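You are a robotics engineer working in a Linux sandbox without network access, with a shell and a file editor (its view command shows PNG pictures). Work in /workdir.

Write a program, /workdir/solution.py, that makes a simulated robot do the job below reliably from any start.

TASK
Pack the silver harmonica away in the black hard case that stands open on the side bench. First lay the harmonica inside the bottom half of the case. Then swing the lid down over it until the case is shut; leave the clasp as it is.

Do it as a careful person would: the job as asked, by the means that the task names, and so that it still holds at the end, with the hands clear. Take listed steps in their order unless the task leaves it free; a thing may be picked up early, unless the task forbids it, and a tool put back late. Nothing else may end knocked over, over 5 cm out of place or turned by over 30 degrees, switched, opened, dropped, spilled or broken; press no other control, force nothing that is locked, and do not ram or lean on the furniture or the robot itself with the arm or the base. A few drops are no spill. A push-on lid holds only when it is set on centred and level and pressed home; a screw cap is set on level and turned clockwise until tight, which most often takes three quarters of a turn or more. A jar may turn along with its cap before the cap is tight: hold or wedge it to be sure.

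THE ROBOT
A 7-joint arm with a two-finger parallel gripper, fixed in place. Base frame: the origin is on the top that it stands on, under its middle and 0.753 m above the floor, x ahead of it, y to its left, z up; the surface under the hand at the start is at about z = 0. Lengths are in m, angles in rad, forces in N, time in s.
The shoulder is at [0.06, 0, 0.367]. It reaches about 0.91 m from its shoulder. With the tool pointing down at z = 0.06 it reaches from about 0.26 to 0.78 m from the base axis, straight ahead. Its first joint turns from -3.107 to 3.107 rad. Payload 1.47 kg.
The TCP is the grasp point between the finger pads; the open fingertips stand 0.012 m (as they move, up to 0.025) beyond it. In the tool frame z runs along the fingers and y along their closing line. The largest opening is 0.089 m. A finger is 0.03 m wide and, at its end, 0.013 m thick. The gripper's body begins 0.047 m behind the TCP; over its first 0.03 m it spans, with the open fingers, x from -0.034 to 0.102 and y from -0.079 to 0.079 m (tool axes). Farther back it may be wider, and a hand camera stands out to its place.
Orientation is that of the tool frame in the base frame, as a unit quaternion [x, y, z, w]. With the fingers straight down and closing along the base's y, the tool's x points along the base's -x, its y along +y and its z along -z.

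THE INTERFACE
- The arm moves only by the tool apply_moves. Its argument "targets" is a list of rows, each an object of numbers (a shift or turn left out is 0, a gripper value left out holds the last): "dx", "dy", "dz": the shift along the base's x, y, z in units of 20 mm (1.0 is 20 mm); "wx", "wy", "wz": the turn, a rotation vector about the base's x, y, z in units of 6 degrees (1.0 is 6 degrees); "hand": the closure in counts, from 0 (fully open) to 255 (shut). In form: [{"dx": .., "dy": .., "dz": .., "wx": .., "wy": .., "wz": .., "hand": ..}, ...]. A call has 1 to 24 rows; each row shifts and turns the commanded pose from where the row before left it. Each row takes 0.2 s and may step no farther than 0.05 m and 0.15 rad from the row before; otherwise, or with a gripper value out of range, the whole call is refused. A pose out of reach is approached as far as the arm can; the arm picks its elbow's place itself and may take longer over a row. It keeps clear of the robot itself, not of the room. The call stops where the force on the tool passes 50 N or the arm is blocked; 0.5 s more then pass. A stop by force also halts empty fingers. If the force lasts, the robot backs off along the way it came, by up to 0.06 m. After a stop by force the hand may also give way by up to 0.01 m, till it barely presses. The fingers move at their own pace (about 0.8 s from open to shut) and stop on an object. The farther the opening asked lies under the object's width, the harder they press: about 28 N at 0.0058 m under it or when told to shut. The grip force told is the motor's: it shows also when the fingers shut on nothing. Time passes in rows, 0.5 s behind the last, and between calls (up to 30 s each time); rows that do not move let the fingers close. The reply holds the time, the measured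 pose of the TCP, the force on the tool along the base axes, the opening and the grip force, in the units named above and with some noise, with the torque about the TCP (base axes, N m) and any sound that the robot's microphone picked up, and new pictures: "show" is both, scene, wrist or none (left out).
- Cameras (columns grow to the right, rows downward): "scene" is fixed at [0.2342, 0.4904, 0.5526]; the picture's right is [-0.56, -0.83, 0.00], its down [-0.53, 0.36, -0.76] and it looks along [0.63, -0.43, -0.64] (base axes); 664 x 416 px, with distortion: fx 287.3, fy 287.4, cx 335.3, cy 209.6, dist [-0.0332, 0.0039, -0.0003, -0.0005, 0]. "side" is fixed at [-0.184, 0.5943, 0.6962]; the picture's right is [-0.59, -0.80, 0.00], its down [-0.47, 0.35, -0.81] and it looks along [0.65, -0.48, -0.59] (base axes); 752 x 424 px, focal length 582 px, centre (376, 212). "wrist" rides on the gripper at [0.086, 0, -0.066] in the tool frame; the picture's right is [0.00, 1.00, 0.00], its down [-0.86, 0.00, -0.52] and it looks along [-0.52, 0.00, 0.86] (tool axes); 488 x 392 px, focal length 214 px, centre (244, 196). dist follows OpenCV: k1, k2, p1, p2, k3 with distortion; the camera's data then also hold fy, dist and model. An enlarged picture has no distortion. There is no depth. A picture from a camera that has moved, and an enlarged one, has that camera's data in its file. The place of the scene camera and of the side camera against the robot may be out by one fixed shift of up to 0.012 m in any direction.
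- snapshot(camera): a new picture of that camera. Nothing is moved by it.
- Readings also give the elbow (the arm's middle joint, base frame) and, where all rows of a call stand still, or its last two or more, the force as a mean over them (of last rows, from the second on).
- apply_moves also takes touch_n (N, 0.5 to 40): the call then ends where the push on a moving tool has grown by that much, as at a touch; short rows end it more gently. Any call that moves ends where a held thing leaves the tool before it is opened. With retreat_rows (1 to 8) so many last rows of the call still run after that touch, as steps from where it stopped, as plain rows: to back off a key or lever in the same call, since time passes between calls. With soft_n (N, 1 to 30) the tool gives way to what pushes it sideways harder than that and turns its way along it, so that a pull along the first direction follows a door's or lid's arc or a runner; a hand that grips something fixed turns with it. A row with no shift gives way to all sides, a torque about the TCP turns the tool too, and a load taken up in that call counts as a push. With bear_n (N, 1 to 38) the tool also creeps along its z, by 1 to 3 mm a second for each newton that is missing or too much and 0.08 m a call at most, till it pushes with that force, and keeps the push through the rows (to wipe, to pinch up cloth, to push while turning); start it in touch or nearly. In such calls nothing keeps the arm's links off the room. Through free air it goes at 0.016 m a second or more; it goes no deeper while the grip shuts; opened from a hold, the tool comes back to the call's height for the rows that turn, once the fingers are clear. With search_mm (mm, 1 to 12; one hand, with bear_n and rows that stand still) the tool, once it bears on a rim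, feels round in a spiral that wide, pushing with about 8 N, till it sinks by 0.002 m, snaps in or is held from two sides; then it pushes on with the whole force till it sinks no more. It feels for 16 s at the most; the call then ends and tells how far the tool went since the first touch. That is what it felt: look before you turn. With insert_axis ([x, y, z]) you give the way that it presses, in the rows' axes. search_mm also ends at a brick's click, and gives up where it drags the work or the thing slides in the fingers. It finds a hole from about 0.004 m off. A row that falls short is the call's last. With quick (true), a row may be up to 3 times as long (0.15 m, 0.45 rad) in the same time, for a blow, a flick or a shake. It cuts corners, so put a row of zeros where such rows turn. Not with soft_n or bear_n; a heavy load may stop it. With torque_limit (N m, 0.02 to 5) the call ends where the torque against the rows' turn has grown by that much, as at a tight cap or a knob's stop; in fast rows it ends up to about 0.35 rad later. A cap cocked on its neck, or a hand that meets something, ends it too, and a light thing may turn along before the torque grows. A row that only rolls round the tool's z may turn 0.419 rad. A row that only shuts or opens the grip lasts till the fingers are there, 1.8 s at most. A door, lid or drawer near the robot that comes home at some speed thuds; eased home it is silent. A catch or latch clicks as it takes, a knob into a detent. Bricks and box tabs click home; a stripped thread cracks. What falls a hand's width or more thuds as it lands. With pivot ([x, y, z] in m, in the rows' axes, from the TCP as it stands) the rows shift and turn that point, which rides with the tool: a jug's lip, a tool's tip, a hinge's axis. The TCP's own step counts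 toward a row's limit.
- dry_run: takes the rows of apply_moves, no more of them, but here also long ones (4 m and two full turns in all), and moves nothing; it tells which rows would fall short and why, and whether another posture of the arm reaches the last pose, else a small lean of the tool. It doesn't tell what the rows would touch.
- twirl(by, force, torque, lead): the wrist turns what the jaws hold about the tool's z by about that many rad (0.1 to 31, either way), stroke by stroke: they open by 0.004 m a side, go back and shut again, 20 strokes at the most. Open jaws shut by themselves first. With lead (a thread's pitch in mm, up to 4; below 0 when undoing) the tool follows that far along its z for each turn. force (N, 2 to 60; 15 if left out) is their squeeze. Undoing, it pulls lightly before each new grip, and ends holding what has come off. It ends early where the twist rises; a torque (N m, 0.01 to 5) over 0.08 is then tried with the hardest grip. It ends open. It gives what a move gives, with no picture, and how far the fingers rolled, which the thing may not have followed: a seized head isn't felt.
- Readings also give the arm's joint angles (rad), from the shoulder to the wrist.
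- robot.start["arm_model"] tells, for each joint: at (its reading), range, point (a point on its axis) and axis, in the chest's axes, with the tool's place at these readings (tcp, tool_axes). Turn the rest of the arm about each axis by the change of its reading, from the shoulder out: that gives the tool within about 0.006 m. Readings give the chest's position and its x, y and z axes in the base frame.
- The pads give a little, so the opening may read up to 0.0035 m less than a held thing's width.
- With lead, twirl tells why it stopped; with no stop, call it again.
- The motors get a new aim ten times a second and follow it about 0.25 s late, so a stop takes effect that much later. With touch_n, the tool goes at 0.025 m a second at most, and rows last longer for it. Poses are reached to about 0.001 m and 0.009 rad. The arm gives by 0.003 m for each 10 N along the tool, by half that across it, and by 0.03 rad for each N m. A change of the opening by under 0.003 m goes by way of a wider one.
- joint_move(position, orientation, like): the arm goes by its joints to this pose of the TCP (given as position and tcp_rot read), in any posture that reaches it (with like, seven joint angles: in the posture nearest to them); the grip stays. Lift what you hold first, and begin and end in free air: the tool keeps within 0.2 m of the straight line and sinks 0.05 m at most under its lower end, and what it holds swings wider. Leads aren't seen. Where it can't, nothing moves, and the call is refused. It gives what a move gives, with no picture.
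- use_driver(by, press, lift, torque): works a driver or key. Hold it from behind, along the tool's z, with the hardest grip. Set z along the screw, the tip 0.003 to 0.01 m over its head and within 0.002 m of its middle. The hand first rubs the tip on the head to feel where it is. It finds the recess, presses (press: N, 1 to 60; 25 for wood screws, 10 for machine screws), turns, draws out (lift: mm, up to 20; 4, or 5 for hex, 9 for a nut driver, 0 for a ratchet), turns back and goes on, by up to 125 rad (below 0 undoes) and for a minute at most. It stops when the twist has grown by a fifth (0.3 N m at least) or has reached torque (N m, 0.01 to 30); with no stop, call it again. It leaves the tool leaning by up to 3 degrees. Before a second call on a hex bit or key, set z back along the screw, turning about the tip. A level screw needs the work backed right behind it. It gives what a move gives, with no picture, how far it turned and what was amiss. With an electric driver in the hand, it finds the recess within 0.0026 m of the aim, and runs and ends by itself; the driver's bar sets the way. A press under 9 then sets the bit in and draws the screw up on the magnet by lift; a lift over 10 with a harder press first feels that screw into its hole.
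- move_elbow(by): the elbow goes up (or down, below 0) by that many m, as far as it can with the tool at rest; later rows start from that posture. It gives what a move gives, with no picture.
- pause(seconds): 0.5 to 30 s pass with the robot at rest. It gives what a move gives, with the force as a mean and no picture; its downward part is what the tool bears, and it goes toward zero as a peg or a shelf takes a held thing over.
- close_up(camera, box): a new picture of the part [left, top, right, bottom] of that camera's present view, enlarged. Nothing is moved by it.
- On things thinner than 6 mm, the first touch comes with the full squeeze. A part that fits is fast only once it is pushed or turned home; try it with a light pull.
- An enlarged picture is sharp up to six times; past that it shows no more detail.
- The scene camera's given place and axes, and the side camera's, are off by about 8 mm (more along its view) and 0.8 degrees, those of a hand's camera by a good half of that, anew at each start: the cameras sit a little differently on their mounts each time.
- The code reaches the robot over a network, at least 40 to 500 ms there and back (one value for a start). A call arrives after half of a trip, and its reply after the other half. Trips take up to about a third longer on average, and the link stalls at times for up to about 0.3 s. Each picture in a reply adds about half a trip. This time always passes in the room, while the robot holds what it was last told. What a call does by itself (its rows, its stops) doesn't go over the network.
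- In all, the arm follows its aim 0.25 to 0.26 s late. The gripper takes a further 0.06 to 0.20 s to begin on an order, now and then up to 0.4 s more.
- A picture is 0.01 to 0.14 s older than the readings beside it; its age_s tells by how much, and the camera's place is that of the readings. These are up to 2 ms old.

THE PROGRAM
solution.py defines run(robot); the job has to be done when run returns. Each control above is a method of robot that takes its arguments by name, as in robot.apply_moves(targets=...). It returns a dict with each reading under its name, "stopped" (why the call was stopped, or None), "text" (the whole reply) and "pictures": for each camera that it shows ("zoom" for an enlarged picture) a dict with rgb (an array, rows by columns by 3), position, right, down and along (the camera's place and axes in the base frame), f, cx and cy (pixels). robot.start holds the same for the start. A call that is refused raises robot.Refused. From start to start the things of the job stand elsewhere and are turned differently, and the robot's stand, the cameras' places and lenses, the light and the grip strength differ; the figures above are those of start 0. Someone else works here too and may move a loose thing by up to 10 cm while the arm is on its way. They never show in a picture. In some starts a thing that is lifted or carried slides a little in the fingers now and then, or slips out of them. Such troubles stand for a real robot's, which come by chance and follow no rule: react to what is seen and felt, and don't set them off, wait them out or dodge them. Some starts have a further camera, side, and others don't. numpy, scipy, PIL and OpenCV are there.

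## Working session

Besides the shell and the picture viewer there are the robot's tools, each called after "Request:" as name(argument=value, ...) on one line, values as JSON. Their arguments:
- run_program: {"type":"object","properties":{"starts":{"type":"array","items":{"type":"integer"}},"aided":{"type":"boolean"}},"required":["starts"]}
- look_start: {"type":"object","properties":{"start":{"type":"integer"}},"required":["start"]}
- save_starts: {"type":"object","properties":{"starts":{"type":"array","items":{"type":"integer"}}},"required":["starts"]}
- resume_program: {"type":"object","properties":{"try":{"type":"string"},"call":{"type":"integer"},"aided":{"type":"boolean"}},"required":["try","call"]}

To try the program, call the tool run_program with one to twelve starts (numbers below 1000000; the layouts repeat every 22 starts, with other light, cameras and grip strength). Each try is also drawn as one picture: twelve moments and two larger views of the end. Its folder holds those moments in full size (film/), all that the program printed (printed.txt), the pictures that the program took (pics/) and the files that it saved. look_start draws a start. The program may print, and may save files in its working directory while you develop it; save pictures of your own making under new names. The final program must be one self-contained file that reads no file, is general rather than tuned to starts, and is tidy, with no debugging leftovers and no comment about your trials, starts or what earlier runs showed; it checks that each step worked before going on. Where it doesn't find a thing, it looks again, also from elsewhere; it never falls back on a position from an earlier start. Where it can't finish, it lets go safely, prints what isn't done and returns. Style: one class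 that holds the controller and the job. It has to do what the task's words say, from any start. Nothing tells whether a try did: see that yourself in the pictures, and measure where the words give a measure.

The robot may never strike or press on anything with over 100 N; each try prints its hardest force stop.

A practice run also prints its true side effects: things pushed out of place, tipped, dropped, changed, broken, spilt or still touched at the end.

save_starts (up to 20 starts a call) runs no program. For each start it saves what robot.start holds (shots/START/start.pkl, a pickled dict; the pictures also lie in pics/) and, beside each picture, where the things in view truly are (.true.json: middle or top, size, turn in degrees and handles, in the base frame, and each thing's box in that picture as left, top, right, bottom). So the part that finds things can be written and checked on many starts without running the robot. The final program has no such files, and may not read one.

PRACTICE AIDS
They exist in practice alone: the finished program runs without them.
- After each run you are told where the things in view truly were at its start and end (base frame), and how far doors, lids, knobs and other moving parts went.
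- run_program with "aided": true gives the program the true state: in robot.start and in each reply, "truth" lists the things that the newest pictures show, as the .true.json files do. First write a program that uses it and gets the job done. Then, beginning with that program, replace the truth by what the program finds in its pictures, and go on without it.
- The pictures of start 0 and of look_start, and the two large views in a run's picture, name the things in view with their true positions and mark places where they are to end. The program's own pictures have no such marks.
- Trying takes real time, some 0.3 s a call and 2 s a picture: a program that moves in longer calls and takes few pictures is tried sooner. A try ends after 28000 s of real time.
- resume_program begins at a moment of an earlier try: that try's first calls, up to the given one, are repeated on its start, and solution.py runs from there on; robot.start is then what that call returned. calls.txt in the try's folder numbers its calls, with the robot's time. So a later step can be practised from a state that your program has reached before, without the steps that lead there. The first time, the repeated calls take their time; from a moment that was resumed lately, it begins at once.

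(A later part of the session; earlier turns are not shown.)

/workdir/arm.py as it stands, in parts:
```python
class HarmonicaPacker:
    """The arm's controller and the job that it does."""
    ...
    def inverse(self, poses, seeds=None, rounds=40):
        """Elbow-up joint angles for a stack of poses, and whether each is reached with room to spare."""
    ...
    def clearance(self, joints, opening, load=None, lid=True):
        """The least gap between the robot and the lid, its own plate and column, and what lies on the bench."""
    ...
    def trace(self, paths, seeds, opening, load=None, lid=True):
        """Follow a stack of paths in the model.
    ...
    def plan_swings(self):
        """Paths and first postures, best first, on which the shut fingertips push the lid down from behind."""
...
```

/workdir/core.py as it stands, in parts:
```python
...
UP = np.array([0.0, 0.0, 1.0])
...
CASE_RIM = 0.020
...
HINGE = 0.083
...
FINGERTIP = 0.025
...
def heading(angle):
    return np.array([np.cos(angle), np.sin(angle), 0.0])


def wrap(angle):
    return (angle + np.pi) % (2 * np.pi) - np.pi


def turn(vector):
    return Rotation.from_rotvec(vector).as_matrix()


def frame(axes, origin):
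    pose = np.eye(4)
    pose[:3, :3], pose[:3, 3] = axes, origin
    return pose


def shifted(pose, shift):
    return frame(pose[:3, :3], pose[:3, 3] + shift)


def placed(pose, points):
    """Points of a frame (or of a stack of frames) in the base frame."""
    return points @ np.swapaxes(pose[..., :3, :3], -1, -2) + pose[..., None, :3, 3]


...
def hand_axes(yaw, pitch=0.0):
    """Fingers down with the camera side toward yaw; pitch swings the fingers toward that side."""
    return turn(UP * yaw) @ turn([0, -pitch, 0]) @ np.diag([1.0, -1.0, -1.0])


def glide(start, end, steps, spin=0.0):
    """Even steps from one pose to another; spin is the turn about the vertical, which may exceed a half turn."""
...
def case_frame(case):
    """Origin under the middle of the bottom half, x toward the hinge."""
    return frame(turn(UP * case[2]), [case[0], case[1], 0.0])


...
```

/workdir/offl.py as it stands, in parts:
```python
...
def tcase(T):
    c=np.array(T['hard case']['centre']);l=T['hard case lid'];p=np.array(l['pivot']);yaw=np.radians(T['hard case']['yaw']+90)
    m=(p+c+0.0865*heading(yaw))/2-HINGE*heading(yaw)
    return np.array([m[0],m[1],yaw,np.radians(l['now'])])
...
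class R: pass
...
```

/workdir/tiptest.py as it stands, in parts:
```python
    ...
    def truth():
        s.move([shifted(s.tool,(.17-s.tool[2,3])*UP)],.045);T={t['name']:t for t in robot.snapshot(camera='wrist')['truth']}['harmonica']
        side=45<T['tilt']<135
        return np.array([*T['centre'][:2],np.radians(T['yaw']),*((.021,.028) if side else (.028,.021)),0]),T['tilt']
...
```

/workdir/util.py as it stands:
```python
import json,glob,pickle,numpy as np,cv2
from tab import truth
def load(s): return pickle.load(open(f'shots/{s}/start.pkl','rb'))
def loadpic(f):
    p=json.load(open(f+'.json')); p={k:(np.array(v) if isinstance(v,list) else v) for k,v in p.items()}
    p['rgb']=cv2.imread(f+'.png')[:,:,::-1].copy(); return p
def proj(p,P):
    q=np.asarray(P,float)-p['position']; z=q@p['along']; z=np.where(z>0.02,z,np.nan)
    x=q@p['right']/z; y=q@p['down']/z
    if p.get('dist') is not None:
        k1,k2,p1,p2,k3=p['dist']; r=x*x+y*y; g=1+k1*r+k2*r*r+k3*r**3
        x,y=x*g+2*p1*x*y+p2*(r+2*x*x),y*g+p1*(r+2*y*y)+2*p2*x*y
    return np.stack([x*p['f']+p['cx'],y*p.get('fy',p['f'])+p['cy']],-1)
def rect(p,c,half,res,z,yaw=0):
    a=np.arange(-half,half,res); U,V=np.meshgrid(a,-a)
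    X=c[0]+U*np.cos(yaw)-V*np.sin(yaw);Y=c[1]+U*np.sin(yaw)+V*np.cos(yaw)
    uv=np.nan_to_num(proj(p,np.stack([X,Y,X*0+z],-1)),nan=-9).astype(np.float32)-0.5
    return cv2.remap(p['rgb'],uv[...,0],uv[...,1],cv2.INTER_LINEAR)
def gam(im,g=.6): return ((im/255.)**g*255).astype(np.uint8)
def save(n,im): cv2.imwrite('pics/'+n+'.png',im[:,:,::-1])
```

Request:
run_program(starts=[122,123,124,125,126,127,128,129,130,131], aided=false)

```text
start 122: the program ran to its end; ended at 138 s after 64 calls; force stops 0; side effects: none; picture: runs/024_start122/film.png
truly, at the start (base frame, m): harmonica middle [0.56, -0.573, 0.011], turned 81.0 degrees; hard case middle [0.204, -0.175, 0.01], turned 169.0 degrees; hard case lid middle [0.185, -0.275, 0.103], turned to 90.0 degrees (shut 0.0, open 110.0); hard case clasp middle [0.205, -0.087, 0.023], slid to 0.016 (shut 0.0, open 0.016)
truly, at the end (base frame, m): harmonica middle [0.203, -0.172, 0.017], turned 19.0 degrees; hard case middle [0.204, -0.175, 0.01], turned 169.0 degrees; hard case lid middle [0.204, -0.179, 0.034], turned to -0.0 degrees (shut 0.0, open 110.0); hard case clasp middle [0.205, -0.087, 0.023], slid to 0.016 (shut 0.0, open 0.016); play button middle [0.071, -0.411, 0.032], slid to -0.0 (shut 0.0, open 0.002); record button middle [0.112, -0.439, 0.032], slid to -0.0 (shut 0.0, open 0.002); headphone plug middle [0.016, -0.313, 0.006], turned -45.0 degrees; field recorder middle [0.078, -0.445, 0.015], turned 146.0 degrees; clap pad middle [0.232, -0.525, 0.035], slid to -0.0 (shut 0.0, open 0.002); headphone lead middle [-0.085, -0.325, 0.004]; start button middle [0.171, -0.56, 0.034], slid to -0.0 (shut 0.0, open 0.002)
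truly, parts that move: hard case lid turns from 0 (shut) to 110 (open) degrees: 90 at the start, -0 to 90 on the way, -0 at the end; hard case clasp slides from 0 (shut) to 16 (open) mm: 16 at the start, 16 to 16 on the way, 16 at the end; play button slides from 0 (shut) to 2 (open) mm: -0 at the start, -0 to -0 on the way, -0 at the end; record button slides from 0 (shut) to 2 (open) mm: -0 at the start, -0 to -0 on the way, -0 at the end; clap pad slides from 0 (shut) to 2 (open) mm: -0 at the start, -0 to -0 on the way, -0 at the end; recorder power switch slides from 0 (shut) to 11 (open) mm: 0 at the start, 0 to 0 on the way, 0 at the end; recorder phantom power button slides from 0 (shut) to 2 (open) mm: -0 at the start, -0 to -0 on the way, -0 at the end; kick pad slides from 0 (shut) to 2 (open) mm: -0 at the start, -0 to -0 on the way, -0 at the end
The harmonica is in the case, and the lid is shut.

start 123: the program ran to its end; ended at 225 s after 109 calls; force stops 0; side effects: none; picture: runs/024_start123/film.png
truly, at the start (base frame, m): harmonica middle [0.407, 0.491, 0.011], turned 135.0 degrees; hard case middle [0.274, 0.195, 0.01], turned -128.0 degrees; hard case lid middle [0.353, 0.133, 0.103], turned to 90.0 degrees (shut 0.0, open 110.0); hard case clasp middle [0.196, 0.236, 0.023], slid to 0.016 (shut 0.0, open 0.016)
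truly, at the end (base frame, m): harmonica middle [0.28, 0.191, 0.017], turned 114.0 degrees; hard case middle [0.274, 0.195, 0.01], turned -128.0 degrees; hard case lid middle [0.276, 0.194, 0.034], turned to -0.0 degrees (shut 0.0, open 110.0); hard case clasp middle [0.196, 0.236, 0.023], slid to 0.016 (shut 0.0, open 0.016); recorder power switch middle [0.371, 0.076, 0.033], slid to 0.0 (shut 0.0, open 0.011); record button middle [0.403, 0.077, 0.032], slid to -0.0 (shut 0.0, open 0.002); clap pad middle [0.489, 0.197, 0.035], slid to -0.0 (shut 0.0, open 0.002); recorder phantom power button middle [0.389, 0.056, 0.032], slid to -0.0 (shut 0.0, open 0.002); play button middle [0.375, 0.036, 0.032], slid to -0.0 (shut 0.0, open 0.002); hat pad middle [0.525, 0.226, 0.035], slid to -0.0 (shut 0.0, open 0.002); start button middle [0.525, 0.135, 0.034], slid to -0.0 (shut 0.0, open 0.002); field recorder middle [0.41, 0.043, 0.015], turned -124.0 degrees; tempo knob middle [0.556, 0.158, 0.039], turned to 135.0 degrees (shut 0.0, open 270.0); snare pad middle [0.561, 0.255, 0.035], slid to -0.0 (shut 0.0, open 0.002); drum machine middle [0.566, 0.212, 0.017], turned -141.0 degrees; headphone plug middle [0.278, -0.019, 0.006], turned 45.0 degrees
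truly, parts that move: hard case lid turns from 0 (shut) to 110 (open) degrees: 90 at the start, -0 to 90 on the way, -0 at the end; hard case clasp slides from 0 (shut) to 16 (open) mm: 16 at the start, 16 to 16 on the way, 16 at the end; recorder power switch slides from 0 (shut) to 11 (open) mm: 0 at the start, 0 to 0 on the way, 0 at the end; record button slides from 0 (shut) to 2 (open) mm: -0 at the start, -0 to -0 on the way, -0 at the end; clap pad slides from 0 (shut) to 2 (open) mm: -0 at the start, -0 to -0 on the way, -0 at the end; recorder phantom power button slides from 0 (shut) to 2 (open) mm: -0 at the start, -0 to -0 on the way, -0 at the end; play button slides from 0 (shut) to 2 (open) mm: -0 at the start, -0 to -0 on the way, -0 at the end; hat pad slides from 0 (shut) to 2 (open) mm: -0 at the start, -0 to -0 on the way, -0 at the end
The harmonica is in the case, and the lid is shut.

start 124: the program ran to its end; ended at 291 s after 142 calls; force stops 0; side effects: none; picture: runs/024_start124/film.png
truly, at the start (base frame, m): harmonica middle [0.479, 0.367, 0.011], turned 42.0 degrees; hard case middle [0.202, 0.248, 0.01], turned -116.0 degrees; hard case lid middle [0.293, 0.204, 0.103], turned to 90.0 degrees (shut 0.0, open 110.0); record button middle [0.439, 0.113, 0.032], slid to -0.0 (shut 0.0, open 0.002); play button middle [0.411, 0.071, 0.032], slid to -0.0 (shut 0.0, open 0.002); clap pad middle [0.525, 0.232, 0.035], slid to -0.0 (shut 0.0, open 0.002); field recorder middle [0.445, 0.078, 0.015], turned -124.0 degrees; hat pad middle [0.56, 0.261, 0.035], slid to -0.0 (shut 0.0, open 0.002); start button middle [0.56, 0.171, 0.034], slid to -0.0 (shut 0.0, open 0.002); tempo knob middle [0.591, 0.193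, 0.039], turned to 135.0 degrees (shut 0.0, open 270.0)
truly, at the end (base frame, m): harmonica middle [0.203, 0.256, 0.017], turned -9.0 degrees; hard case middle [0.204, 0.248, 0.01], turned -114.0 degrees; hard case lid middle [0.207, 0.247, 0.034], turned to -0.0 degrees (shut 0.0, open 110.0); hard case clasp middle [0.118, 0.269, 0.023], slid to 0.016 (shut 0.0, open 0.016); record button middle [0.439, 0.113, 0.032], slid to -0.0 (shut 0.0, open 0.002); recorder phantom power button middle [0.425, 0.092, 0.032], slid to -0.0 (shut 0.0, open 0.002); play button middle [0.411, 0.071, 0.032], slid to -0.0 (shut 0.0, open 0.002); clap pad middle [0.525, 0.232, 0.035], slid to -0.0 (shut 0.0, open 0.002); headphone plug middle [0.313, 0.016, 0.006], turned 45.0 degrees; field recorder middle [0.445, 0.078, 0.015], turned -124.0 degrees
truly, parts that move: hard case lid turns from 0 (shut) to 110 (open) degrees: 90 at the start, -0 to 90 on the way, -0 at the end; record button slides from 0 (shut) to 2 (open) mm: -0 at the start, -0 to -0 on the way, -0 at the end; play button slides from 0 (shut) to 2 (open) mm: -0 at the start, -0 to -0 on the way, -0 at the end; clap pad slides from 0 (shut) to 2 (open) mm: -0 at the start, -0 to -0 on the way, -0 at the end; hat pad slides from 0 (shut) to 2 (open) mm: -0 at the start, -0 to -0 on the way, -0 at the end; start button slides from 0 (shut) to 2 (open) mm: -0 at the start, -0 to -0 on the way, -0 at the end; tempo knob turns from 0 (shut) to 270 (open) degrees: 135 at the start, 135 to 135 on the way, 135 at the end; hard case clasp slides from 0 (shut) to 16 (open) mm: 16 at the start, 16 to 16 on the way, 16 at the end
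The harmonica is in the case, and the lid is shut.

start 125: the program ran to its end; ended at 192 s after 101 calls; force stops 0; side effects: none; picture: runs/024_start125/film.png
truly, at the start (base frame, m): harmonica middle [0.591, 0.562, 0.011], turned 101.0 degrees; hard case middle [0.4, 0.351, 0.01], turned -126.0 degrees; hard case lid middle [0.482, 0.292, 0.103], turned to 90.0 degrees (shut 0.0, open 110.0)
truly, at the end (base frame, m): harmonica middle [0.406, 0.345, 0.017], turned -66.0 degrees; hard case middle [0.4, 0.352, 0.01], turned -126.0 degrees; hard case lid middle [0.403, 0.35, 0.034], turned to -0.0 degrees (shut 0.0, open 110.0); hard case clasp middle [0.321, 0.39, 0.023], slid to 0.016 (shut 0.0, open 0.016); clap pad middle [0.525, 0.232, 0.035], slid to -0.0 (shut 0.0, open 0.002); hat pad middle [0.56, 0.261, 0.035], slid to -0.0 (shut 0.0, open 0.002); snare pad middle [0.596, 0.29, 0.035], slid to -0.0 (shut 0.0, open 0.002); kick pad middle [0.632, 0.319, 0.035], slid to -0.0 (shut 0.0, open 0.002); start button middle [0.56, 0.171, 0.034], slid to -0.0 (shut 0.0, open 0.002); tempo knob middle [0.591, 0.193, 0.039], turned to 135.0 degrees (shut 0.0, open 270.0); record button middle [0.439, 0.113, 0.032], slid to -0.0 (shut 0.0, open 0.002); drum machine middle [0.601, 0.248, 0.017], turned -141.0 degrees; drum machine power switch middle [0.664, 0.294, 0.035], slid to 0.0 (shut 0.0, open 0.011); play button middle [0.411, 0.071, 0.032], slid to -0.0 (shut 0.0, open 0.002); orange usb stick middle [0.638, 0.409, 0.004], turned -135.0 degrees; field recorder middle [0.445, 0.078, 0.015], turned -124.0 degrees
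truly, parts that move: hard case lid turns from 0 (shut) to 110 (open) degrees: 90 at the start, -0 to 90 on the way, -0 at the end; hard case clasp slides from 0 (shut) to 16 (open) mm: 16 at the start, 16 to 16 on the way, 16 at the end; clap pad slides from 0 (shut) to 2 (open) mm: -0 at the start, -0 to -0 on the way, -0 at the end; hat pad slides from 0 (shut) to 2 (open) mm: -0 at the start, -0 to -0 on the way, -0 at the end; snare pad slides from 0 (shut) to 2 (open) mm: -0 at the start, -0 to -0 on the way, -0 at the end; record button slides from 0 (shut) to 2 (open) mm: -0 at the start, -0 to -0 on the way, -0 at the end; start button slides from 0 (shut) to 2 (open) mm: -0 at the start, -0 to -0 on the way, -0 at the end; kick pad slides from 0 (shut) to 2 (open) mm: -0 at the start, -0 to -0 on the way, -0 at the end
The harmonica is in the case, and the lid is shut.

start 126: the program ran to its end; ended at 122 s after 64 calls; force stops 0; side effects: none; picture: runs/024_start126/film.png
truly, at the start (base frame, m): harmonica middle [0.755, -0.085, 0.011], turned 7.0 degrees; hard case middle [0.261, -0.023, 0.01], turned -31.0 degrees; hard case lid middle [0.312, 0.064, 0.103], turned to 90.0 degrees (shut 0.0, open 110.0); recorder phantom power button middle [0.265, -0.236, 0.032], slid to -0.0 (shut 0.0, open 0.002); play button middle [0.241, -0.24, 0.032], slid to -0.0 (shut 0.0, open 0.002); record button middle [0.29, -0.231, 0.032], slid to -0.0 (shut 0.0, open 0.002); field recorder middle [0.27, -0.26, 0.015], turned -169.0 degrees; start button middle [0.417, -0.276, 0.034], slid to -0.0 (shut 0.0, open 0.002); microphone plug middle [0.324, -0.386, 0.009], turned -30.0 degrees; tempo knob middle [0.454, -0.282, 0.039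], turned to 135.0 degrees (shut 0.0, open 270.0); clap pad middle [0.435, -0.207, 0.035], slid to -0.0 (shut 0.0, open 0.002); headphone plug middle [0.133, -0.21, 0.006], turned 0.0 degrees; hat pad middle [0.481, -0.212, 0.035], slid to -0.0 (shut 0.0, open 0.002); hard case clasp middle [0.23, -0.106, 0.023], slid to 0.016 (shut 0.0, open 0.016); silver headphones middle [0.069, -0.497, 0.041], turned -180.0 degrees; headphone lead middle [0.07, -0.289, 0.004]
truly, at the end (base frame, m): harmonica middle [0.263, -0.023, 0.017], turned 103.0 degrees; hard case middle [0.261, -0.023, 0.01], turned -31.0 degrees; hard case lid middle [0.262, -0.02, 0.034], turned to -0.0 degrees (shut 0.0, open 110.0); hard case clasp middle [0.23, -0.106, 0.023], slid to 0.016 (shut 0.0, open 0.016); recorder power switch middle [0.266, -0.209, 0.033], slid to 0.0 (shut 0.0, open 0.011); record button middle [0.29, -0.231, 0.032], slid to -0.0 (shut 0.0, open 0.002); recorder phantom power button middle [0.265, -0.236, 0.032], slid to -0.0 (shut 0.0, open 0.002); play button middle [0.241, -0.24, 0.032], slid to -0.0 (shut 0.0, open 0.002); clap pad middle [0.435, -0.207, 0.035], slid to -0.0 (shut 0.0, open 0.002); field recorder middle [0.27, -0.26, 0.015], turned -169.0 degrees; hat pad middle [0.481, -0.212, 0.035], slid to -0.0 (shut 0.0, open 0.002); headphone plug middle [0.133, -0.21, 0.006], turned 0.0 degrees; tempo knob middle [0.454, -0.282, 0.039], turned to 135.0 degrees (shut 0.0, open 270.0); snare pad middle [0.527, -0.217, 0.035], slid to -0.0 (shut 0.0, open 0.002); drum machine middle [0.5, -0.25, 0.017], turned 174.0 degrees; kick pad middle [0.572, -0.222, 0.035], slid to -0.0 (shut 0.0, open 0.002)
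truly, parts that move: hard case lid turns from 0 (shut) to 110 (open) degrees: 90 at the start, -0 to 90 on the way, -0 at the end; recorder phantom power button slides from 0 (shut) to 2 (open) mm: -0 at the start, -0 to -0 on the way, -0 at the end; play button slides from 0 (shut) to 2 (open) mm: -0 at the start, -0 to -0 on the way, -0 at the end; record button slides from 0 (shut) to 2 (open) mm: -0 at the start, -0 to -0 on the way, -0 at the end; start button slides from 0 (shut) to 2 (open) mm: -0 at the start, -0 to -0 on the way, -0 at the end; tempo knob turns from 0 (shut) to 270 (open) degrees: 135 at the start, 135 to 135 on the way, 135 at the end; clap pad slides from 0 (shut) to 2 (open) mm: -0 at the start, -0 to -0 on the way, -0 at the end; hat pad slides from 0 (shut) to 2 (open) mm: -0 at the start, -0 to -0 on the way, -0 at the end
The harmonica is in the case, and the lid is shut.

start 127: the program ran to its end; ended at 125 s after 66 calls; force stops 0; side effects: none; picture: runs/024_start127/film.png
truly, at the start (base frame, m): harmonica middle [0.891, -0.032, 0.011], turned -20.0 degrees; hard case middle [0.364, 0.045, 0.01], turned 78.0 degrees; hard case lid middle [0.266, 0.065, 0.103], turned to 90.0 degrees (shut 0.0, open 110.0); hard case clasp middle [0.453, 0.043, 0.023], slid to 0.016 (shut 0.0, open 0.016); recorder power switch middle [0.416, -0.209, 0.033], slid to 0.0 (shut 0.0, open 0.011); clap pad middle [0.585, -0.207, 0.035], slid to -0.0 (shut 0.0, open 0.002); record button middle [0.44, -0.231, 0.032], slid to -0.0 (shut 0.0, open 0.002); recorder phantom power button middle [0.415, -0.236, 0.032], slid to -0.0 (shut 0.0, open 0.002); hat pad middle [0.631, -0.212, 0.035], slid to -0.0 (shut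 0.0, open 0.002); play button middle [0.391, -0.24, 0.032], slid to -0.0 (shut 0.0, open 0.002); field recorder middle [0.42, -0.26, 0.015], turned -169.0 degrees; snare pad middle [0.677, -0.217, 0.035], slid to -0.0 (shut 0.0, open 0.002); start button middle [0.567, -0.276, 0.034], slid to -0.0 (shut 0.0, open 0.002); tempo knob middle [0.604, -0.282, 0.039], turned to 135.0 degrees (shut 0.0, open 270.0); headphone plug middle [0.283, -0.21, 0.006], turned 0.0 degrees; drum machine middle [0.65, -0.25, 0.017], turned 174.0 degrees
truly, at the end (base frame, m): harmonica middle [0.359, 0.045, 0.017], turned -133.0 degrees; hard case middle [0.364, 0.045, 0.01], turned 78.0 degrees; hard case lid middle [0.361, 0.045, 0.034], turned to -0.0 degrees (shut 0.0, open 110.0); hard case clasp middle [0.453, 0.043, 0.023], slid to 0.016 (shut 0.0, open 0.016); recorder power switch middle [0.416, -0.209, 0.033], slid to 0.0 (shut 0.0, open 0.011); record button middle [0.44, -0.231, 0.032], slid to -0.0 (shut 0.0, open 0.002); recorder phantom power button middle [0.415, -0.236, 0.032], slid to -0.0 (shut 0.0, open 0.002); play button middle [0.391, -0.24, 0.032], slid to -0.0 (shut 0.0, open 0.002); clap pad middle [0.585, -0.207, 0.035], slid to -0.0 (shut 0.0, open 0.002); headphone plug middle [0.283, -0.21, 0.006], turned 0.0 degrees
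truly, parts that move: hard case lid turns from 0 (shut) to 110 (open) degrees: 90 at the start, -0 to 90 on the way, -0 at the end; hard case clasp slides from 0 (shut) to 16 (open) mm: 16 at the start, 16 to 16 on the way, 16 at the end; recorder power switch slides from 0 (shut) to 11 (open) mm: 0 at the start, 0 to 0 on the way, 0 at the end; clap pad slides from 0 (shut) to 2 (open) mm: -0 at the start, -0 to -0 on the way, -0 at the end; record button slides from 0 (shut) to 2 (open) mm: -0 at the start, -0 to -0 on the way, -0 at the end; recorder phantom power button slides from 0 (shut) to 2 (open) mm: -0 at the start, -0 to -0 on the way, -0 at the end; hat pad slides from 0 (shut) to 2 (open) mm: -0 at the start, -0 to -0 on the way, -0 at the end; play button slides from 0 (shut) to 2 (open) mm: -0 at the start, -0 to -0 on the way, -0 at the end
The harmonica is in the case, and the lid is shut.

start 128: the program ran to its end; ended at 144 s after 64 calls; force stops 0; side effects: none; picture: runs/024_start128/film.png
truly, at the start (base frame, m): harmonica middle [0.585, 0.569, 0.011], turned 82.0 degrees; hard case middle [0.273, 0.224, 0.01], turned 130.0 degrees; hard case lid middle [0.196, 0.159, 0.103], turned to 90.0 degrees (shut 0.0, open 110.0); hard case clasp middle [0.33, 0.291, 0.023], slid to 0.016 (shut 0.0, open 0.016); clap pad middle [0.489, 0.197, 0.035], slid to -0.0 (shut 0.0, open 0.002); record button middle [0.403, 0.077, 0.032], slid to -0.0 (shut 0.0, open 0.002); hat pad middle [0.525, 0.226, 0.035], slid to -0.0 (shut 0.0, open 0.002); play button middle [0.375, 0.036, 0.032], slid to -0.0 (shut 0.0, open 0.002)
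truly, at the end (base frame, m): harmonica middle [0.269, 0.219, 0.017], turned -170.0 degrees; hard case middle [0.273, 0.224, 0.01], turned 130.0 degrees; hard case lid middle [0.196, 0.159, 0.103], turned to 90.0 degrees (shut 0.0, open 110.0); hard case clasp middle [0.33, 0.291, 0.023], slid to 0.016 (shut 0.0, open 0.016); clap pad middle [0.489, 0.197, 0.035], slid to -0.0 (shut 0.0, open 0.002); record button middle [0.403, 0.077, 0.032], slid to -0.0 (shut 0.0, open 0.002); recorder phantom power button middle [0.389, 0.056, 0.032], slid to -0.0 (shut 0.0, open 0.002); hat pad middle [0.525, 0.226, 0.035], slid to -0.0 (shut 0.0, open 0.002); play button middle [0.375, 0.036, 0.032], slid to -0.0 (shut 0.0, open 0.002); start button middle [0.525, 0.135, 0.034], slid to -0.0 (shut 0.0, open 0.002); field recorder middle [0.41, 0.043, 0.015], turned -124.0 degrees; snare pad middle [0.561, 0.255, 0.035], slid to -0.0 (shut 0.0, open 0.002); tempo knob middle [0.556, 0.158, 0.039], turned to 135.0 degrees (shut 0.0, open 270.0); drum machine middle [0.566, 0.212, 0.017], turned -141.0 degrees; kick pad middle [0.597, 0.284, 0.035], slid to -0.0 (shut 0.0, open 0.002); headphone plug middle [0.278, -0.019, 0.006], turned 45.0 degrees
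truly, parts that move: hard case lid turns from 0 (shut) to 110 (open) degrees: 90 at the start, 90 to 90 on the way, 90 at the end; hard case clasp slides from 0 (shut) to 16 (open) mm: 16 at the start, 16 to 16 on the way, 16 at the end; clap pad slides from 0 (shut) to 2 (open) mm: -0 at the start, -0 to -0 on the way, -0 at the end; record button slides from 0 (shut) to 2 (open) mm: -0 at the start, -0 to -0 on the way, -0 at the end; hat pad slides from 0 (shut) to 2 (open) mm: -0 at the start, -0 to -0 on the way, -0 at the end; play button slides from 0 (shut) to 2 (open) mm: -0 at the start, -0 to -0 on the way, -0 at the end; start button slides from 0 (shut) to 2 (open) mm: -0 at the start, -0 to -0 on the way, -0 at the end; snare pad slides from 0 (shut) to 2 (open) mm: -0 at the start, -0 to -0 on the way, -0 at the end
Not done: the lid is not shut (the back of the lid is out of reach).

start 129: the program ran to its end; ended at 164 s after 88 calls; force stops 0; side effects: none; picture: runs/024_start129/film.png
truly, at the start (base frame, m): harmonica middle [0.577, 0.639, 0.011], turned -120.0 degrees; hard case middle [0.293, 0.252, 0.01], turned 63.0 degrees; hard case lid middle [0.203, 0.297, 0.103], turned to 90.0 degrees (shut 0.0, open 110.0); recorder phantom power button middle [0.425, 0.092, 0.032], slid to -0.0 (shut 0.0, open 0.002); record button middle [0.439, 0.113, 0.032], slid to -0.0 (shut 0.0, open 0.002); play button middle [0.411, 0.071, 0.032], slid to -0.0 (shut 0.0, open 0.002); field recorder middle [0.445, 0.078, 0.015], turned -124.0 degrees; start button middle [0.56, 0.171, 0.034], slid to -0.0 (shut 0.0, open 0.002); tempo knob middle [0.591, 0.193, 0.039], turned to 135.0 degrees (shut 0.0, open 270.0);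 clap pad middle [0.525, 0.232, 0.035], slid to -0.0 (shut 0.0, open 0.002); microphone plug middle [0.572, 0.027, 0.009], turned 15.0 degrees; hat pad middle [0.56, 0.261, 0.035], slid to -0.0 (shut 0.0, open 0.002); hard case clasp middle [0.377, 0.226, 0.023], slid to 0.016 (shut 0.0, open 0.016); headphone plug middle [0.313, 0.016, 0.006], turned 45.0 degrees
truly, at the end (base frame, m): harmonica middle [0.288, 0.252, 0.017], turned 1.0 degrees; hard case middle [0.293, 0.252, 0.01], turned 63.0 degrees; hard case lid middle [0.29, 0.253, 0.034], turned to -0.0 degrees (shut 0.0, open 110.0); hard case clasp middle [0.377, 0.226, 0.023], slid to 0.016 (shut 0.0, open 0.016); clap pad middle [0.525, 0.232, 0.035], slid to -0.0 (shut 0.0, open 0.002); record button middle [0.439, 0.113, 0.032], slid to -0.0 (shut 0.0, open 0.002); recorder phantom power button middle [0.425, 0.092, 0.032], slid to -0.0 (shut 0.0, open 0.002); play button middle [0.411, 0.071, 0.032], slid to -0.0 (shut 0.0, open 0.002); hat pad middle [0.56, 0.261, 0.035], slid to -0.0 (shut 0.0, open 0.002); field recorder middle [0.445, 0.078, 0.015], turned -124.0 degrees; start button middle [0.56, 0.171, 0.034], slid to -0.0 (shut 0.0, open 0.002); snare pad middle [0.596, 0.29, 0.035], slid to -0.0 (shut 0.0, open 0.002); tempo knob middle [0.591, 0.193, 0.039], turned to 135.0 degrees (shut 0.0, open 270.0); headphone plug middle [0.313, 0.016, 0.006], turned 45.0 degrees; drum machine middle [0.601, 0.248, 0.017], turned -141.0 degrees; kick pad middle [0.632, 0.319, 0.035], slid to -0.0 (shut 0.0, open 0.002)
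truly, parts that move: hard case lid turns from 0 (shut) to 110 (open) degrees: 90 at the start, -0 to 90 on the way, -0 at the end; recorder phantom power button slides from 0 (shut) to 2 (open) mm: -0 at the start, -0 to -0 on the way, -0 at the end; record button slides from 0 (shut) to 2 (open) mm: -0 at the start, -0 to -0 on the way, -0 at the end; play button slides from 0 (shut) to 2 (open) mm: -0 at the start, -0 to -0 on the way, -0 at the end; start button slides from 0 (shut) to 2 (open) mm: -0 at the start, -0 to -0 on the way, -0 at the end; tempo knob turns from 0 (shut) to 270 (open) degrees: 135 at the start, 135 to 135 on the way, 135 at the end; clap pad slides from 0 (shut) to 2 (open) mm: -0 at the start, -0 to -0 on the way, -0 at the end; hat pad slides from 0 (shut) to 2 (open) mm: -0 at the start, -0 to -0 on the way, -0 at the end
The harmonica is in the case, and the lid is shut.

start 130: the program ran to its end; ended at 166 s after 84 calls; force stops 0; side effects: none; picture: runs/024_start130/film.png
truly, at the start (base frame, m): harmonica middle [0.493, 0.605, 0.011], turned 112.0 degrees; hard case middle [0.259, 0.315, 0.01], turned -146.0 degrees; hard case lid middle [0.316, 0.232, 0.103], turned to 90.0 degrees (shut 0.0, open 110.0); clap pad middle [0.419, 0.197, 0.035], slid to -0.0 (shut 0.0, open 0.002); hat pad middle [0.454, 0.226, 0.035], slid to -0.0 (shut 0.0, open 0.002); tempo knob middle [0.485, 0.158, 0.039], turned to 135.0 degrees (shut 0.0, open 270.0); start button middle [0.454, 0.135, 0.034], slid to -0.0 (shut 0.0, open 0.002); snare pad middle [0.49, 0.255, 0.035], slid to -0.0 (shut 0.0, open 0.002); drum machine middle [0.495, 0.212, 0.017], turned -141.0 degrees; record button middle [0.333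, 0.077, 0.032], slid to -0.0 (shut 0.0, open 0.002); kick pad middle [0.526, 0.284, 0.035], slid to -0.0 (shut 0.0, open 0.002); recorder power switch middle [0.3, 0.076, 0.033], slid to 0.0 (shut 0.0, open 0.011); recorder phantom power button middle [0.319, 0.056, 0.032], slid to -0.0 (shut 0.0, open 0.002); play button middle [0.305, 0.036, 0.032], slid to -0.0 (shut 0.0, open 0.002); field recorder middle [0.339, 0.042, 0.015], turned -124.0 degrees; microphone plug middle [0.466, -0.008, 0.009], turned 15.0 degrees
truly, at the end (base frame, m): harmonica middle [0.261, 0.309, 0.017], turned 94.0 degrees; hard case middle [0.259, 0.315, 0.01], turned -146.0 degrees; hard case lid middle [0.261, 0.312, 0.034], turned to -0.0 degrees (shut 0.0, open 110.0); hard case clasp middle [0.197, 0.378, 0.023], slid to 0.016 (shut 0.0, open 0.016); clap pad middle [0.419, 0.197, 0.035], slid to -0.0 (shut 0.0, open 0.002); hat pad middle [0.454, 0.226, 0.035], slid to -0.0 (shut 0.0, open 0.002); recorder power switch middle [0.3, 0.076, 0.033], slid to 0.0 (shut 0.0, open 0.011); snare pad middle [0.49, 0.255, 0.035], slid to -0.0 (shut 0.0, open 0.002); record button middle [0.333, 0.077, 0.032], slid to -0.0 (shut 0.0, open 0.002); recorder phantom power button middle [0.319, 0.056, 0.032], slid to -0.0 (shut 0.0, open 0.002); start button middle [0.454, 0.135, 0.034], slid to -0.0 (shut 0.0, open 0.002); tempo knob middle [0.485, 0.158, 0.039], turned to 135.0 degrees (shut 0.0, open 270.0); kick pad middle [0.526, 0.284, 0.035], slid to -0.0 (shut 0.0, open 0.002); play button middle [0.305, 0.036, 0.032], slid to -0.0 (shut 0.0, open 0.002); drum machine middle [0.495, 0.212, 0.017], turned -141.0 degrees; field recorder middle [0.339, 0.042, 0.015], turned -124.0 degrees
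truly, parts that move: hard case lid turns from 0 (shut) to 110 (open) degrees: 90 at the start, -0 to 90 on the way, -0 at the end; clap pad slides from 0 (shut) to 2 (open) mm: -0 at the start, -0 to -0 on the way, -0 at the end; hat pad slides from 0 (shut) to 2 (open) mm: -0 at the start, -0 to -0 on the way, -0 at the end; tempo knob turns from 0 (shut) to 270 (open) degrees: 135 at the start, 135 to 135 on the way, 135 at the end; start button slides from 0 (shut) to 2 (open) mm: -0 at the start, -0 to -0 on the way, -0 at the end; snare pad slides from 0 (shut) to 2 (open) mm: -0 at the start, -0 to -0 on the way, -0 at the end; record button slides from 0 (shut) to 2 (open) mm: -0 at the start, -0 to -0 on the way, -0 at the end; kick pad slides from 0 (shut) to 2 (open) mm: -0 at the start, -0 to -0 on the way, -0 at the end
The harmonica is in the case, and the lid is shut.

start 131: the program ran to its end; ended at 122 s after 66 calls; force stops 0; side effects: none; picture: runs/024_start131/film.png
truly, at the start (base frame, m): harmonica middle [0.511, 0.543, 0.011], turned 84.0 degrees; hard case middle [0.289, 0.293, 0.01], turned -95.0 degrees; hard case lid middle [0.39, 0.284, 0.103], turned to 90.0 degrees (shut 0.0, open 110.0); hard case clasp middle [0.201, 0.285, 0.023], slid to 0.016 (shut 0.0, open 0.016)
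truly, at the end (base frame, m): harmonica middle [0.296, 0.293, 0.017], turned -35.0 degrees; hard case middle [0.289, 0.293, 0.01], turned -95.0 degrees; hard case lid middle [0.292, 0.293, 0.034], turned to -0.0 degrees (shut 0.0, open 110.0); hard case clasp middle [0.201, 0.285, 0.023], slid to 0.016 (shut 0.0, open 0.016); headphone plug middle [0.419, 0.122, 0.006], turned 45.0 degrees; play button middle [0.517, 0.177, 0.032], slid to -0.0 (shut 0.0, open 0.002); recorder phantom power button middle [0.531, 0.198, 0.032], slid to -0.0 (shut 0.0, open 0.002); record button middle [0.545, 0.219, 0.032], slid to -0.0 (shut 0.0, open 0.002); field recorder middle [0.552, 0.184, 0.015], turned -124.0 degrees
truly, parts that move: hard case lid turns from 0 (shut) to 110 (open) degrees: 90 at the start, -0 to 90 on the way, -0 at the end; hard case clasp slides from 0 (shut) to 16 (open) mm: 16 at the start, 16 to 16 on the way, 16 at the end; play button slides from 0 (shut) to 2 (open) mm: -0 at the start, -0 to -0 on the way, -0 at the end; record button slides from 0 (shut) to 2 (open) mm: -0 at the start, -0 to -0 on the way, -0 at the end; recorder power switch slides from 0 (shut) to 11 (open) mm: 0 at the start, 0 to 0 on the way, 0 at the end; recorder phantom power button slides from 0 (shut) to 2 (open) mm: -0 at the start, -0 to -0 on the way, -0 at the end; clap pad slides from 0 (shut) to 2 (open) mm: -0 at the start, -0 to -0 on the way, -0 at the end; hat pad slides from 0 (shut) to 2 (open) mm: -0 at the start, -0 to -0 on the way, -0 at the end
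The harmonica is in the case, and the lid is shut.
```

```bash
cd /workdir && tail -22 runs/024_start128/calls.txt | cut -c1-260; ls runs/024_start128/pics | tail -12
```

```text
43 100.3 s apply_moves
44 102.8 s apply_moves
45 104.5 s apply_moves
46 110.3 s dry_run
47 115.8 s apply_moves
48 116.0 s snapshot
49 116.5 s snapshot
50 116.9 s snapshot
51 121.4 s apply_moves
52 121.7 s snapshot
53 122.1 s snapshot
54 122.5 s snapshot
55 125.2 s apply_moves
56 128.7 s apply_moves
57 130.3 s apply_moves
58 132.3 s apply_moves
59 135.1 s apply_moves
60 136.7 s joint_move
61 138.1 s apply_moves
62 138.3 s snapshot
63 141.5 s close_up
64 144.0 s apply_moves
064_side.json
064_side.png
066_scene.json
066_scene.png
067_wrist.json
067_wrist.png
068_side.json
068_side.png
078_wrist.json
078_wrist.png
079_zoom.json
079_zoom.png
```

View /workdir/runs/024_start128/film.png

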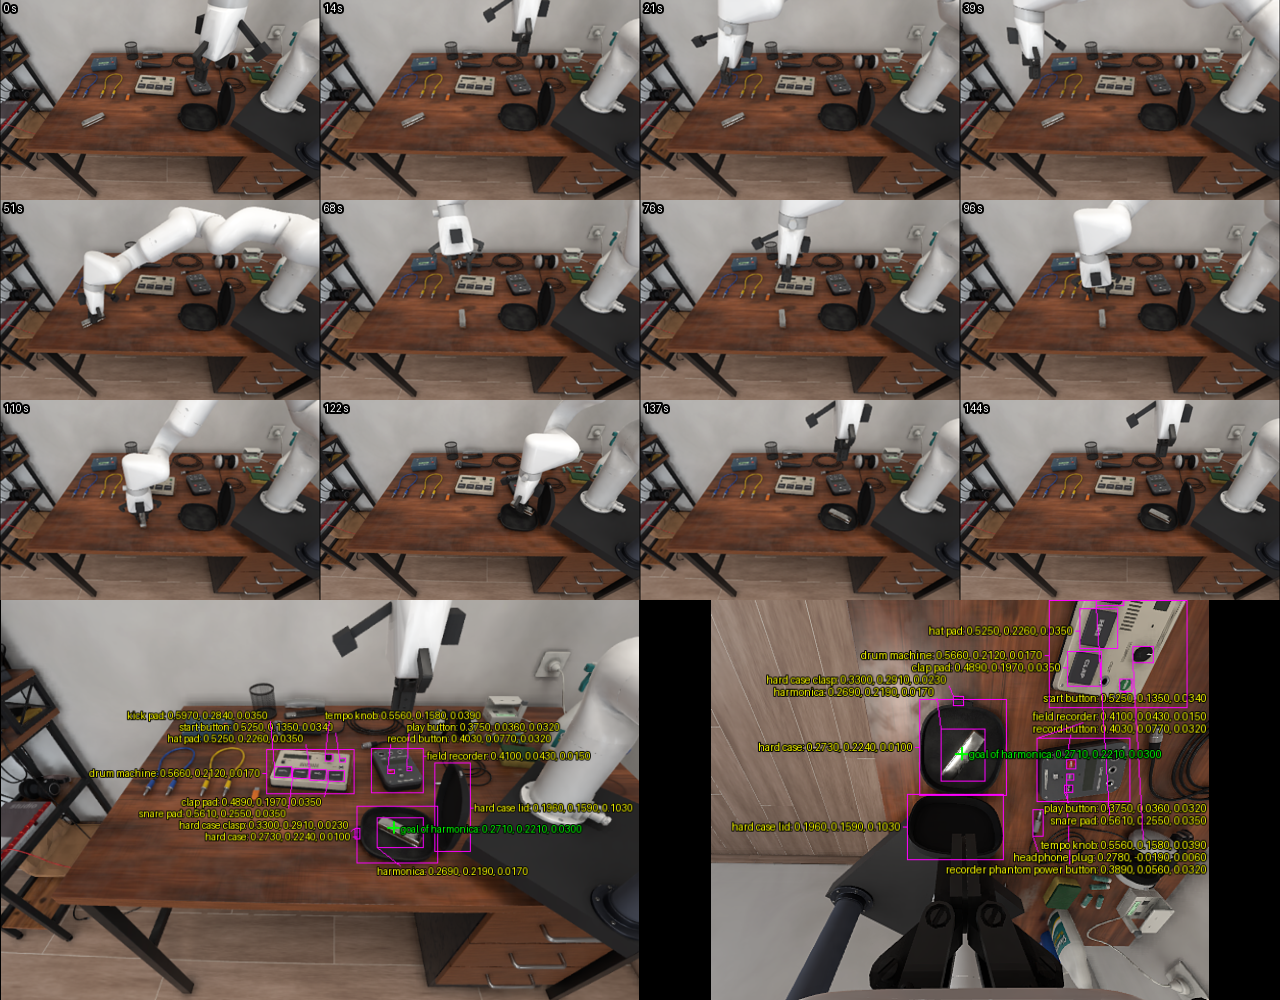

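```bash
cd /workdir && cat offl.py | head -40; ls shots | head -50 | tr '\n' ' '; cat reach.py | head -40; nproc
```

```text
import sys,time,numpy as np
from util import *
exec(open('head.py').read()+open('arm.py').read())
def tcase(T):
    c=np.array(T['hard case']['centre']);l=T['hard case lid'];p=np.array(l['pivot']);yaw=np.radians(T['hard case']['yaw']+90)
    m=(p+c+0.0865*heading(yaw))/2-HINGE*heading(yaw)
    return np.array([m[0],m[1],yaw,np.radians(l['now'])])
def tharm(T):
    h=T['harmonica'];return np.array([*h['centre'][:2],np.radians(h['yaw']),.028,.021,0])
class R: pass
if __name__=='__main__':
  HarmonicaPacker.hazard=lambda s,p,l:0
  for s in map(int,sys.argv[1:]):
    r=R();r.start=load(s);P=HarmonicaPacker(r);T=truth(s);P.case=tcase(T);h=tharm(T)
    t=time.time();g=next(P.plan_grasps(h),None);t1=time.time()-t
    if g is None: print(s,'NO GRASP');continue
    (flip,pitch,off,skew),top,q=g;G=P.grasp_pose(h,*g[0]);L=P.load_pose(h,G,flip,off,skew)
    gap,st,_,qg=P.trace([glide(top,G,8)],q,.052)
    pl=P.plan_places(L,.021);t=time.time();cs=next(P.plan_carries(G,qg[0],L,pl[:8]),None);t2=time.time()-t
    t=time.time();sw=P.plan_swings();t3=time.time()-t
    print(s,'pitch %.0f off %.3f skew %.0f gap %.3f st %.1f'%(np.degrees(pitch),off,np.degrees(skew),gap[0],st[0]),'places',len(pl),round(pl[0][1],2),end=' ')
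    if cs is not None:
        gap,st,_,qe=P.trace([cs],qg[0],.028,L);print('z %.2f gap %.3f st %.1f'%(cs[5,2,3],gap[0],st[0]),qe[0].round(1),end=' ')
    print('sw',len(sw),sw and (sw[0][0][3,2,2].round(2)),'t %.1f %.1f %.1f'%(t1,t2,t3))
0 1 10 11 12 13 14 15 16 17 18 19 2 20 21 22 23 24 25 26 27 28 29 3 30 31 32 33 34 35 36 37 38 39 4 5 6 7 8 9 from offl import *
r=R();r.start=load(17);P=HarmonicaPacker(r);P.case=tcase(truth(17))
for rel in (0,20,40,60,75,90):
  out=[]
  for skews,offs in (([0],[0,-.034,.034]),([-20,20,-35,35],[-.034,.034]),([-50,50],[-.034,.034]),([0,-20,20,-35,35,-50,50],[-.05,-.042,.042,.05])):
    best=0
    ch=list(itertools.product((0.,np.pi),np.radians(range(0,61,5)),offs,np.radians(skews)))
    for x in np.arange(.8,1,.005):
        h=np.array([x,0,np.radians(rel),.028,.021,0])
        g=np.array([P.grasp_pose(h,*c) for c in ch])
        gaps=P.trace(g[:,None],None,.05)[0]
        if (gaps>.008).any(): best=x;bc=ch[np.argmax(gaps>.008)]
        else: break
    out.append('%.3f(p%.0f)'%(best,np.degrees(bc[1])))
  print(rel,out)
2
```

```bash
cd /workdir && cat > t20.py <<'E'
from offl import *
for s in range(22):
    T=truth(s)
    try: c=tcase(T)
    except Exception as e: print(s,'no truth',e);continue
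    r=R();r.start=load(s);P=HarmonicaPacker(r)
    out=[]
    for d in (0,.004,.008,.012,.02):
        P.case=c.copy();P.case[:2]+=d*heading(c[2])[:2];P.case[3]+=d*6
        out.append(len(P.plan_swings()))
    h=c[:2]+HINGE*heading(c[2])[:2]
    print(s,c.round(3),'hinge r %.3f'%np.linalg.norm(h-[.06,0]),'rel %.0f'%np.degrees(wrap(c[2]-np.arctan2(c[1],c[0]-.06))),out,flush=True)
r=R();r.start=load(18);P=HarmonicaPacker(r);print(P.model['range'],P.shoulder)
E
python3 t20.py
```

```text
0 [0.357 0.261 0.733 1.571] hinge r 0.479 rel 1 [225, 176, 168, 150, 117]
1 [0.195 0.345 2.478 1.571] hinge r 0.402 rel 73 [228, 207, 182, 162, 133]
2 [0.366 0.308 1.03  1.571] hinge r 0.515 rel 14 [204, 188, 156, 115, 75]
3 [0.294 0.237 2.269 1.571] hinge r 0.350 rel 85 [205, 175, 150, 133, 112]
4 [0.276 0.191 2.217 1.571] hinge r 0.306 rel 86 [204, 170, 150, 131, 110]
5 [0.353 0.283 3.787 1.571] hinge r 0.325 rel 173 [75, 60, 40, 40, 34]
6 [0.192 0.275 2.199 1.571] hinge r 0.352 rel 62 [241, 223, 198, 175, 145]
7 [0.282 0.336 0.855 1.571] hinge r 0.485 rel -7 [192, 176, 168, 150, 117]
8 [0.36  0.289 0.471 1.571] hinge r 0.497 rel -17 [207, 191, 184, 167, 106]
9 [ 0.241  0.315 -0.698  1.571] hinge r 0.358 rel -100 [162, 134, 122, 118, 106]
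10 [0.301 0.347 1.309 1.571] hinge r 0.501 rel 20 [198, 182, 176, 159, 98]
11 [0.232 0.256 2.129 1.571] hinge r 0.351 rel 66 [241, 222, 197, 178, 137]
12 [ 0.203 -0.178  4.52   1.571] hinge r 0.289 rel -50 [183, 175, 165, 158, 129]
13 [ 0.277  0.193 -0.663  1.571] hinge r 0.316 rel -80 [206, 182, 161, 142, 118]
14 [ 0.205  0.246 -0.454  1.571] hinge r 0.304 rel -85 [178, 146, 130, 111, 96]
15 [ 0.403  0.349 -0.628  1.571] hinge r 0.508 rel -81 [189, 163, 141, 112, 93]
16 [ 0.263 -0.02   1.03   1.571] hinge r 0.251 rel 65 [166, 160, 149, 130, 101]
17 [0.361 0.046 2.932 1.571] hinge r 0.229 rel 159 [15, 10, 4, 2, 0]
18 [0.27  0.222 3.84  1.571] hinge r 0.223 rel 174 [15, 4, 0, 0, 0]
19 [0.29  0.253 2.67  1.571] hinge r 0.330 rel 105 [140, 122, 107, 105, 82]
20 [ 0.261  0.312 -0.977  1.571] hinge r 0.347 rel -113 [114, 95, 82, 76, 55]
21 [ 0.292  0.292 -0.087  1.571] hinge r 0.425 rel -57 [248, 233, 211, 192, 150]
[[-3.05433  3.05433]
 [-2.02458  2.05949]
 [-3.05433  3.05433]
 [-0.05236  3.15905]
 [-3.05433  3.05433]
 [-1.65806  3.10669]
 [-3.05433  3.05433]] [6.02e-02 1.00e-04 3.67e-01]
```

```bash
cd /workdir && grep -l "case_has_moved True" runs/*/trace.txt; python3 - <<'E'
import glob,re,numpy as np
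for f in sorted(glob.glob('runs/*/trace.txt')):
    C=np.array([[float(x) for x in m.split(',')] for m in re.findall(r'>> \w+ \S+ C \[([^\]]*)\]',open(f).read())])
    if len(C)>2:
        d=np.linalg.norm(C[-1,:2]-C[min(2,len(C)-1),:2])
        if d>.015: print(f,d.round(3))
E
cat > t21.py <<'E'
from offl import *
r=R();r.start=load(18);P=HarmonicaPacker(r);P.case=tcase(truth(18));P.case[:2]+=.006*heading(P.case[2])[:2];P.case[3]+=.05
self=P
opened = self.case[3]
base = case_frame(self.case)
angles = np.linspace(opened + 0.42, 0.27, 14)
outward = np.arctan2(*(base[:3, 3] - self.shoulder)[1::-1])
for lean in np.radians([0,12,24,36]):
  paths=[]
  for yaw, aside, radius in itertools.product(np.radians(range(0, 360, 30)), (0, -0.025, 0.025), (0.14, 0.125)):
    axes = turn(lean * heading(outward + np.pi / 2)) @ hand_axes(self.case[2] + yaw)
    tips = np.c_[HINGE - radius * np.cos(angles), np.full(14, aside), CASE_RIM + radius * np.sin(angles)]
    path = [frame(axes, tip - FINGERTIP * axes[:, 2]) for tip in placed(base, tips)]
    entry = glide(shifted(path[0], UP * (0.32 - path[0][2, 3])), path[0], 4)
    paths.append(np.vstack([entry, path[1:], [shifted(path[-1], -0.02 * UP)]]))
  paths=np.array(paths)
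  for i in (0,3,4,8,17):
    q,ok=P.inverse(paths[:,i]);g=P.clearance(q,0,lid=False);gl=P.clearance(q,0)
    print(round(np.degrees(lean)),i,'reached',ok.sum(),'best gap',np.where(ok,g,-1).max().round(3),'with lid',np.where(ok,gl,-1).max().round(3))
E
python3 t21.py
```

```text
runs/009_start7/trace.txt
runs/010_start4/trace.txt
runs/010_start4/trace.txt 0.054
0 0 reached 68 best gap 0.042 with lid 0.042
0 3 reached 0 best gap -1.0 with lid -1.0
0 4 reached 0 best gap -1.0 with lid -1.0
0 8 reached 68 best gap 0.111 with lid 0.022
0 17 reached 68 best gap 0.075 with lid 0.068
12 0 reached 70 best gap 0.06 with lid 0.06
12 3 reached 0 best gap -1.0 with lid -1.0
12 4 reached 70 best gap 0.066 with lid -0.011
12 8 reached 68 best gap 0.112 with lid 0.024
12 17 reached 66 best gap 0.073 with lid 0.073
24 0 reached 70 best gap 0.083 with lid 0.067
24 3 reached 68 best gap 0.052 with lid -0.003
24 4 reached 68 best gap 0.066 with lid -0.015
24 8 reached 68 best gap 0.114 with lid 0.027
24 17 reached 66 best gap 0.061 with lid 0.061
36 0 reached 68 best gap 0.086 with lid 0.067
36 3 reached 68 best gap 0.053 with lid -0.01
36 4 reached 68 best gap 0.067 with lid -0.018
36 8 reached 66 best gap 0.115 with lid 0.029
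36 17 reached 66 best gap 0.049 with lid 0.049
```

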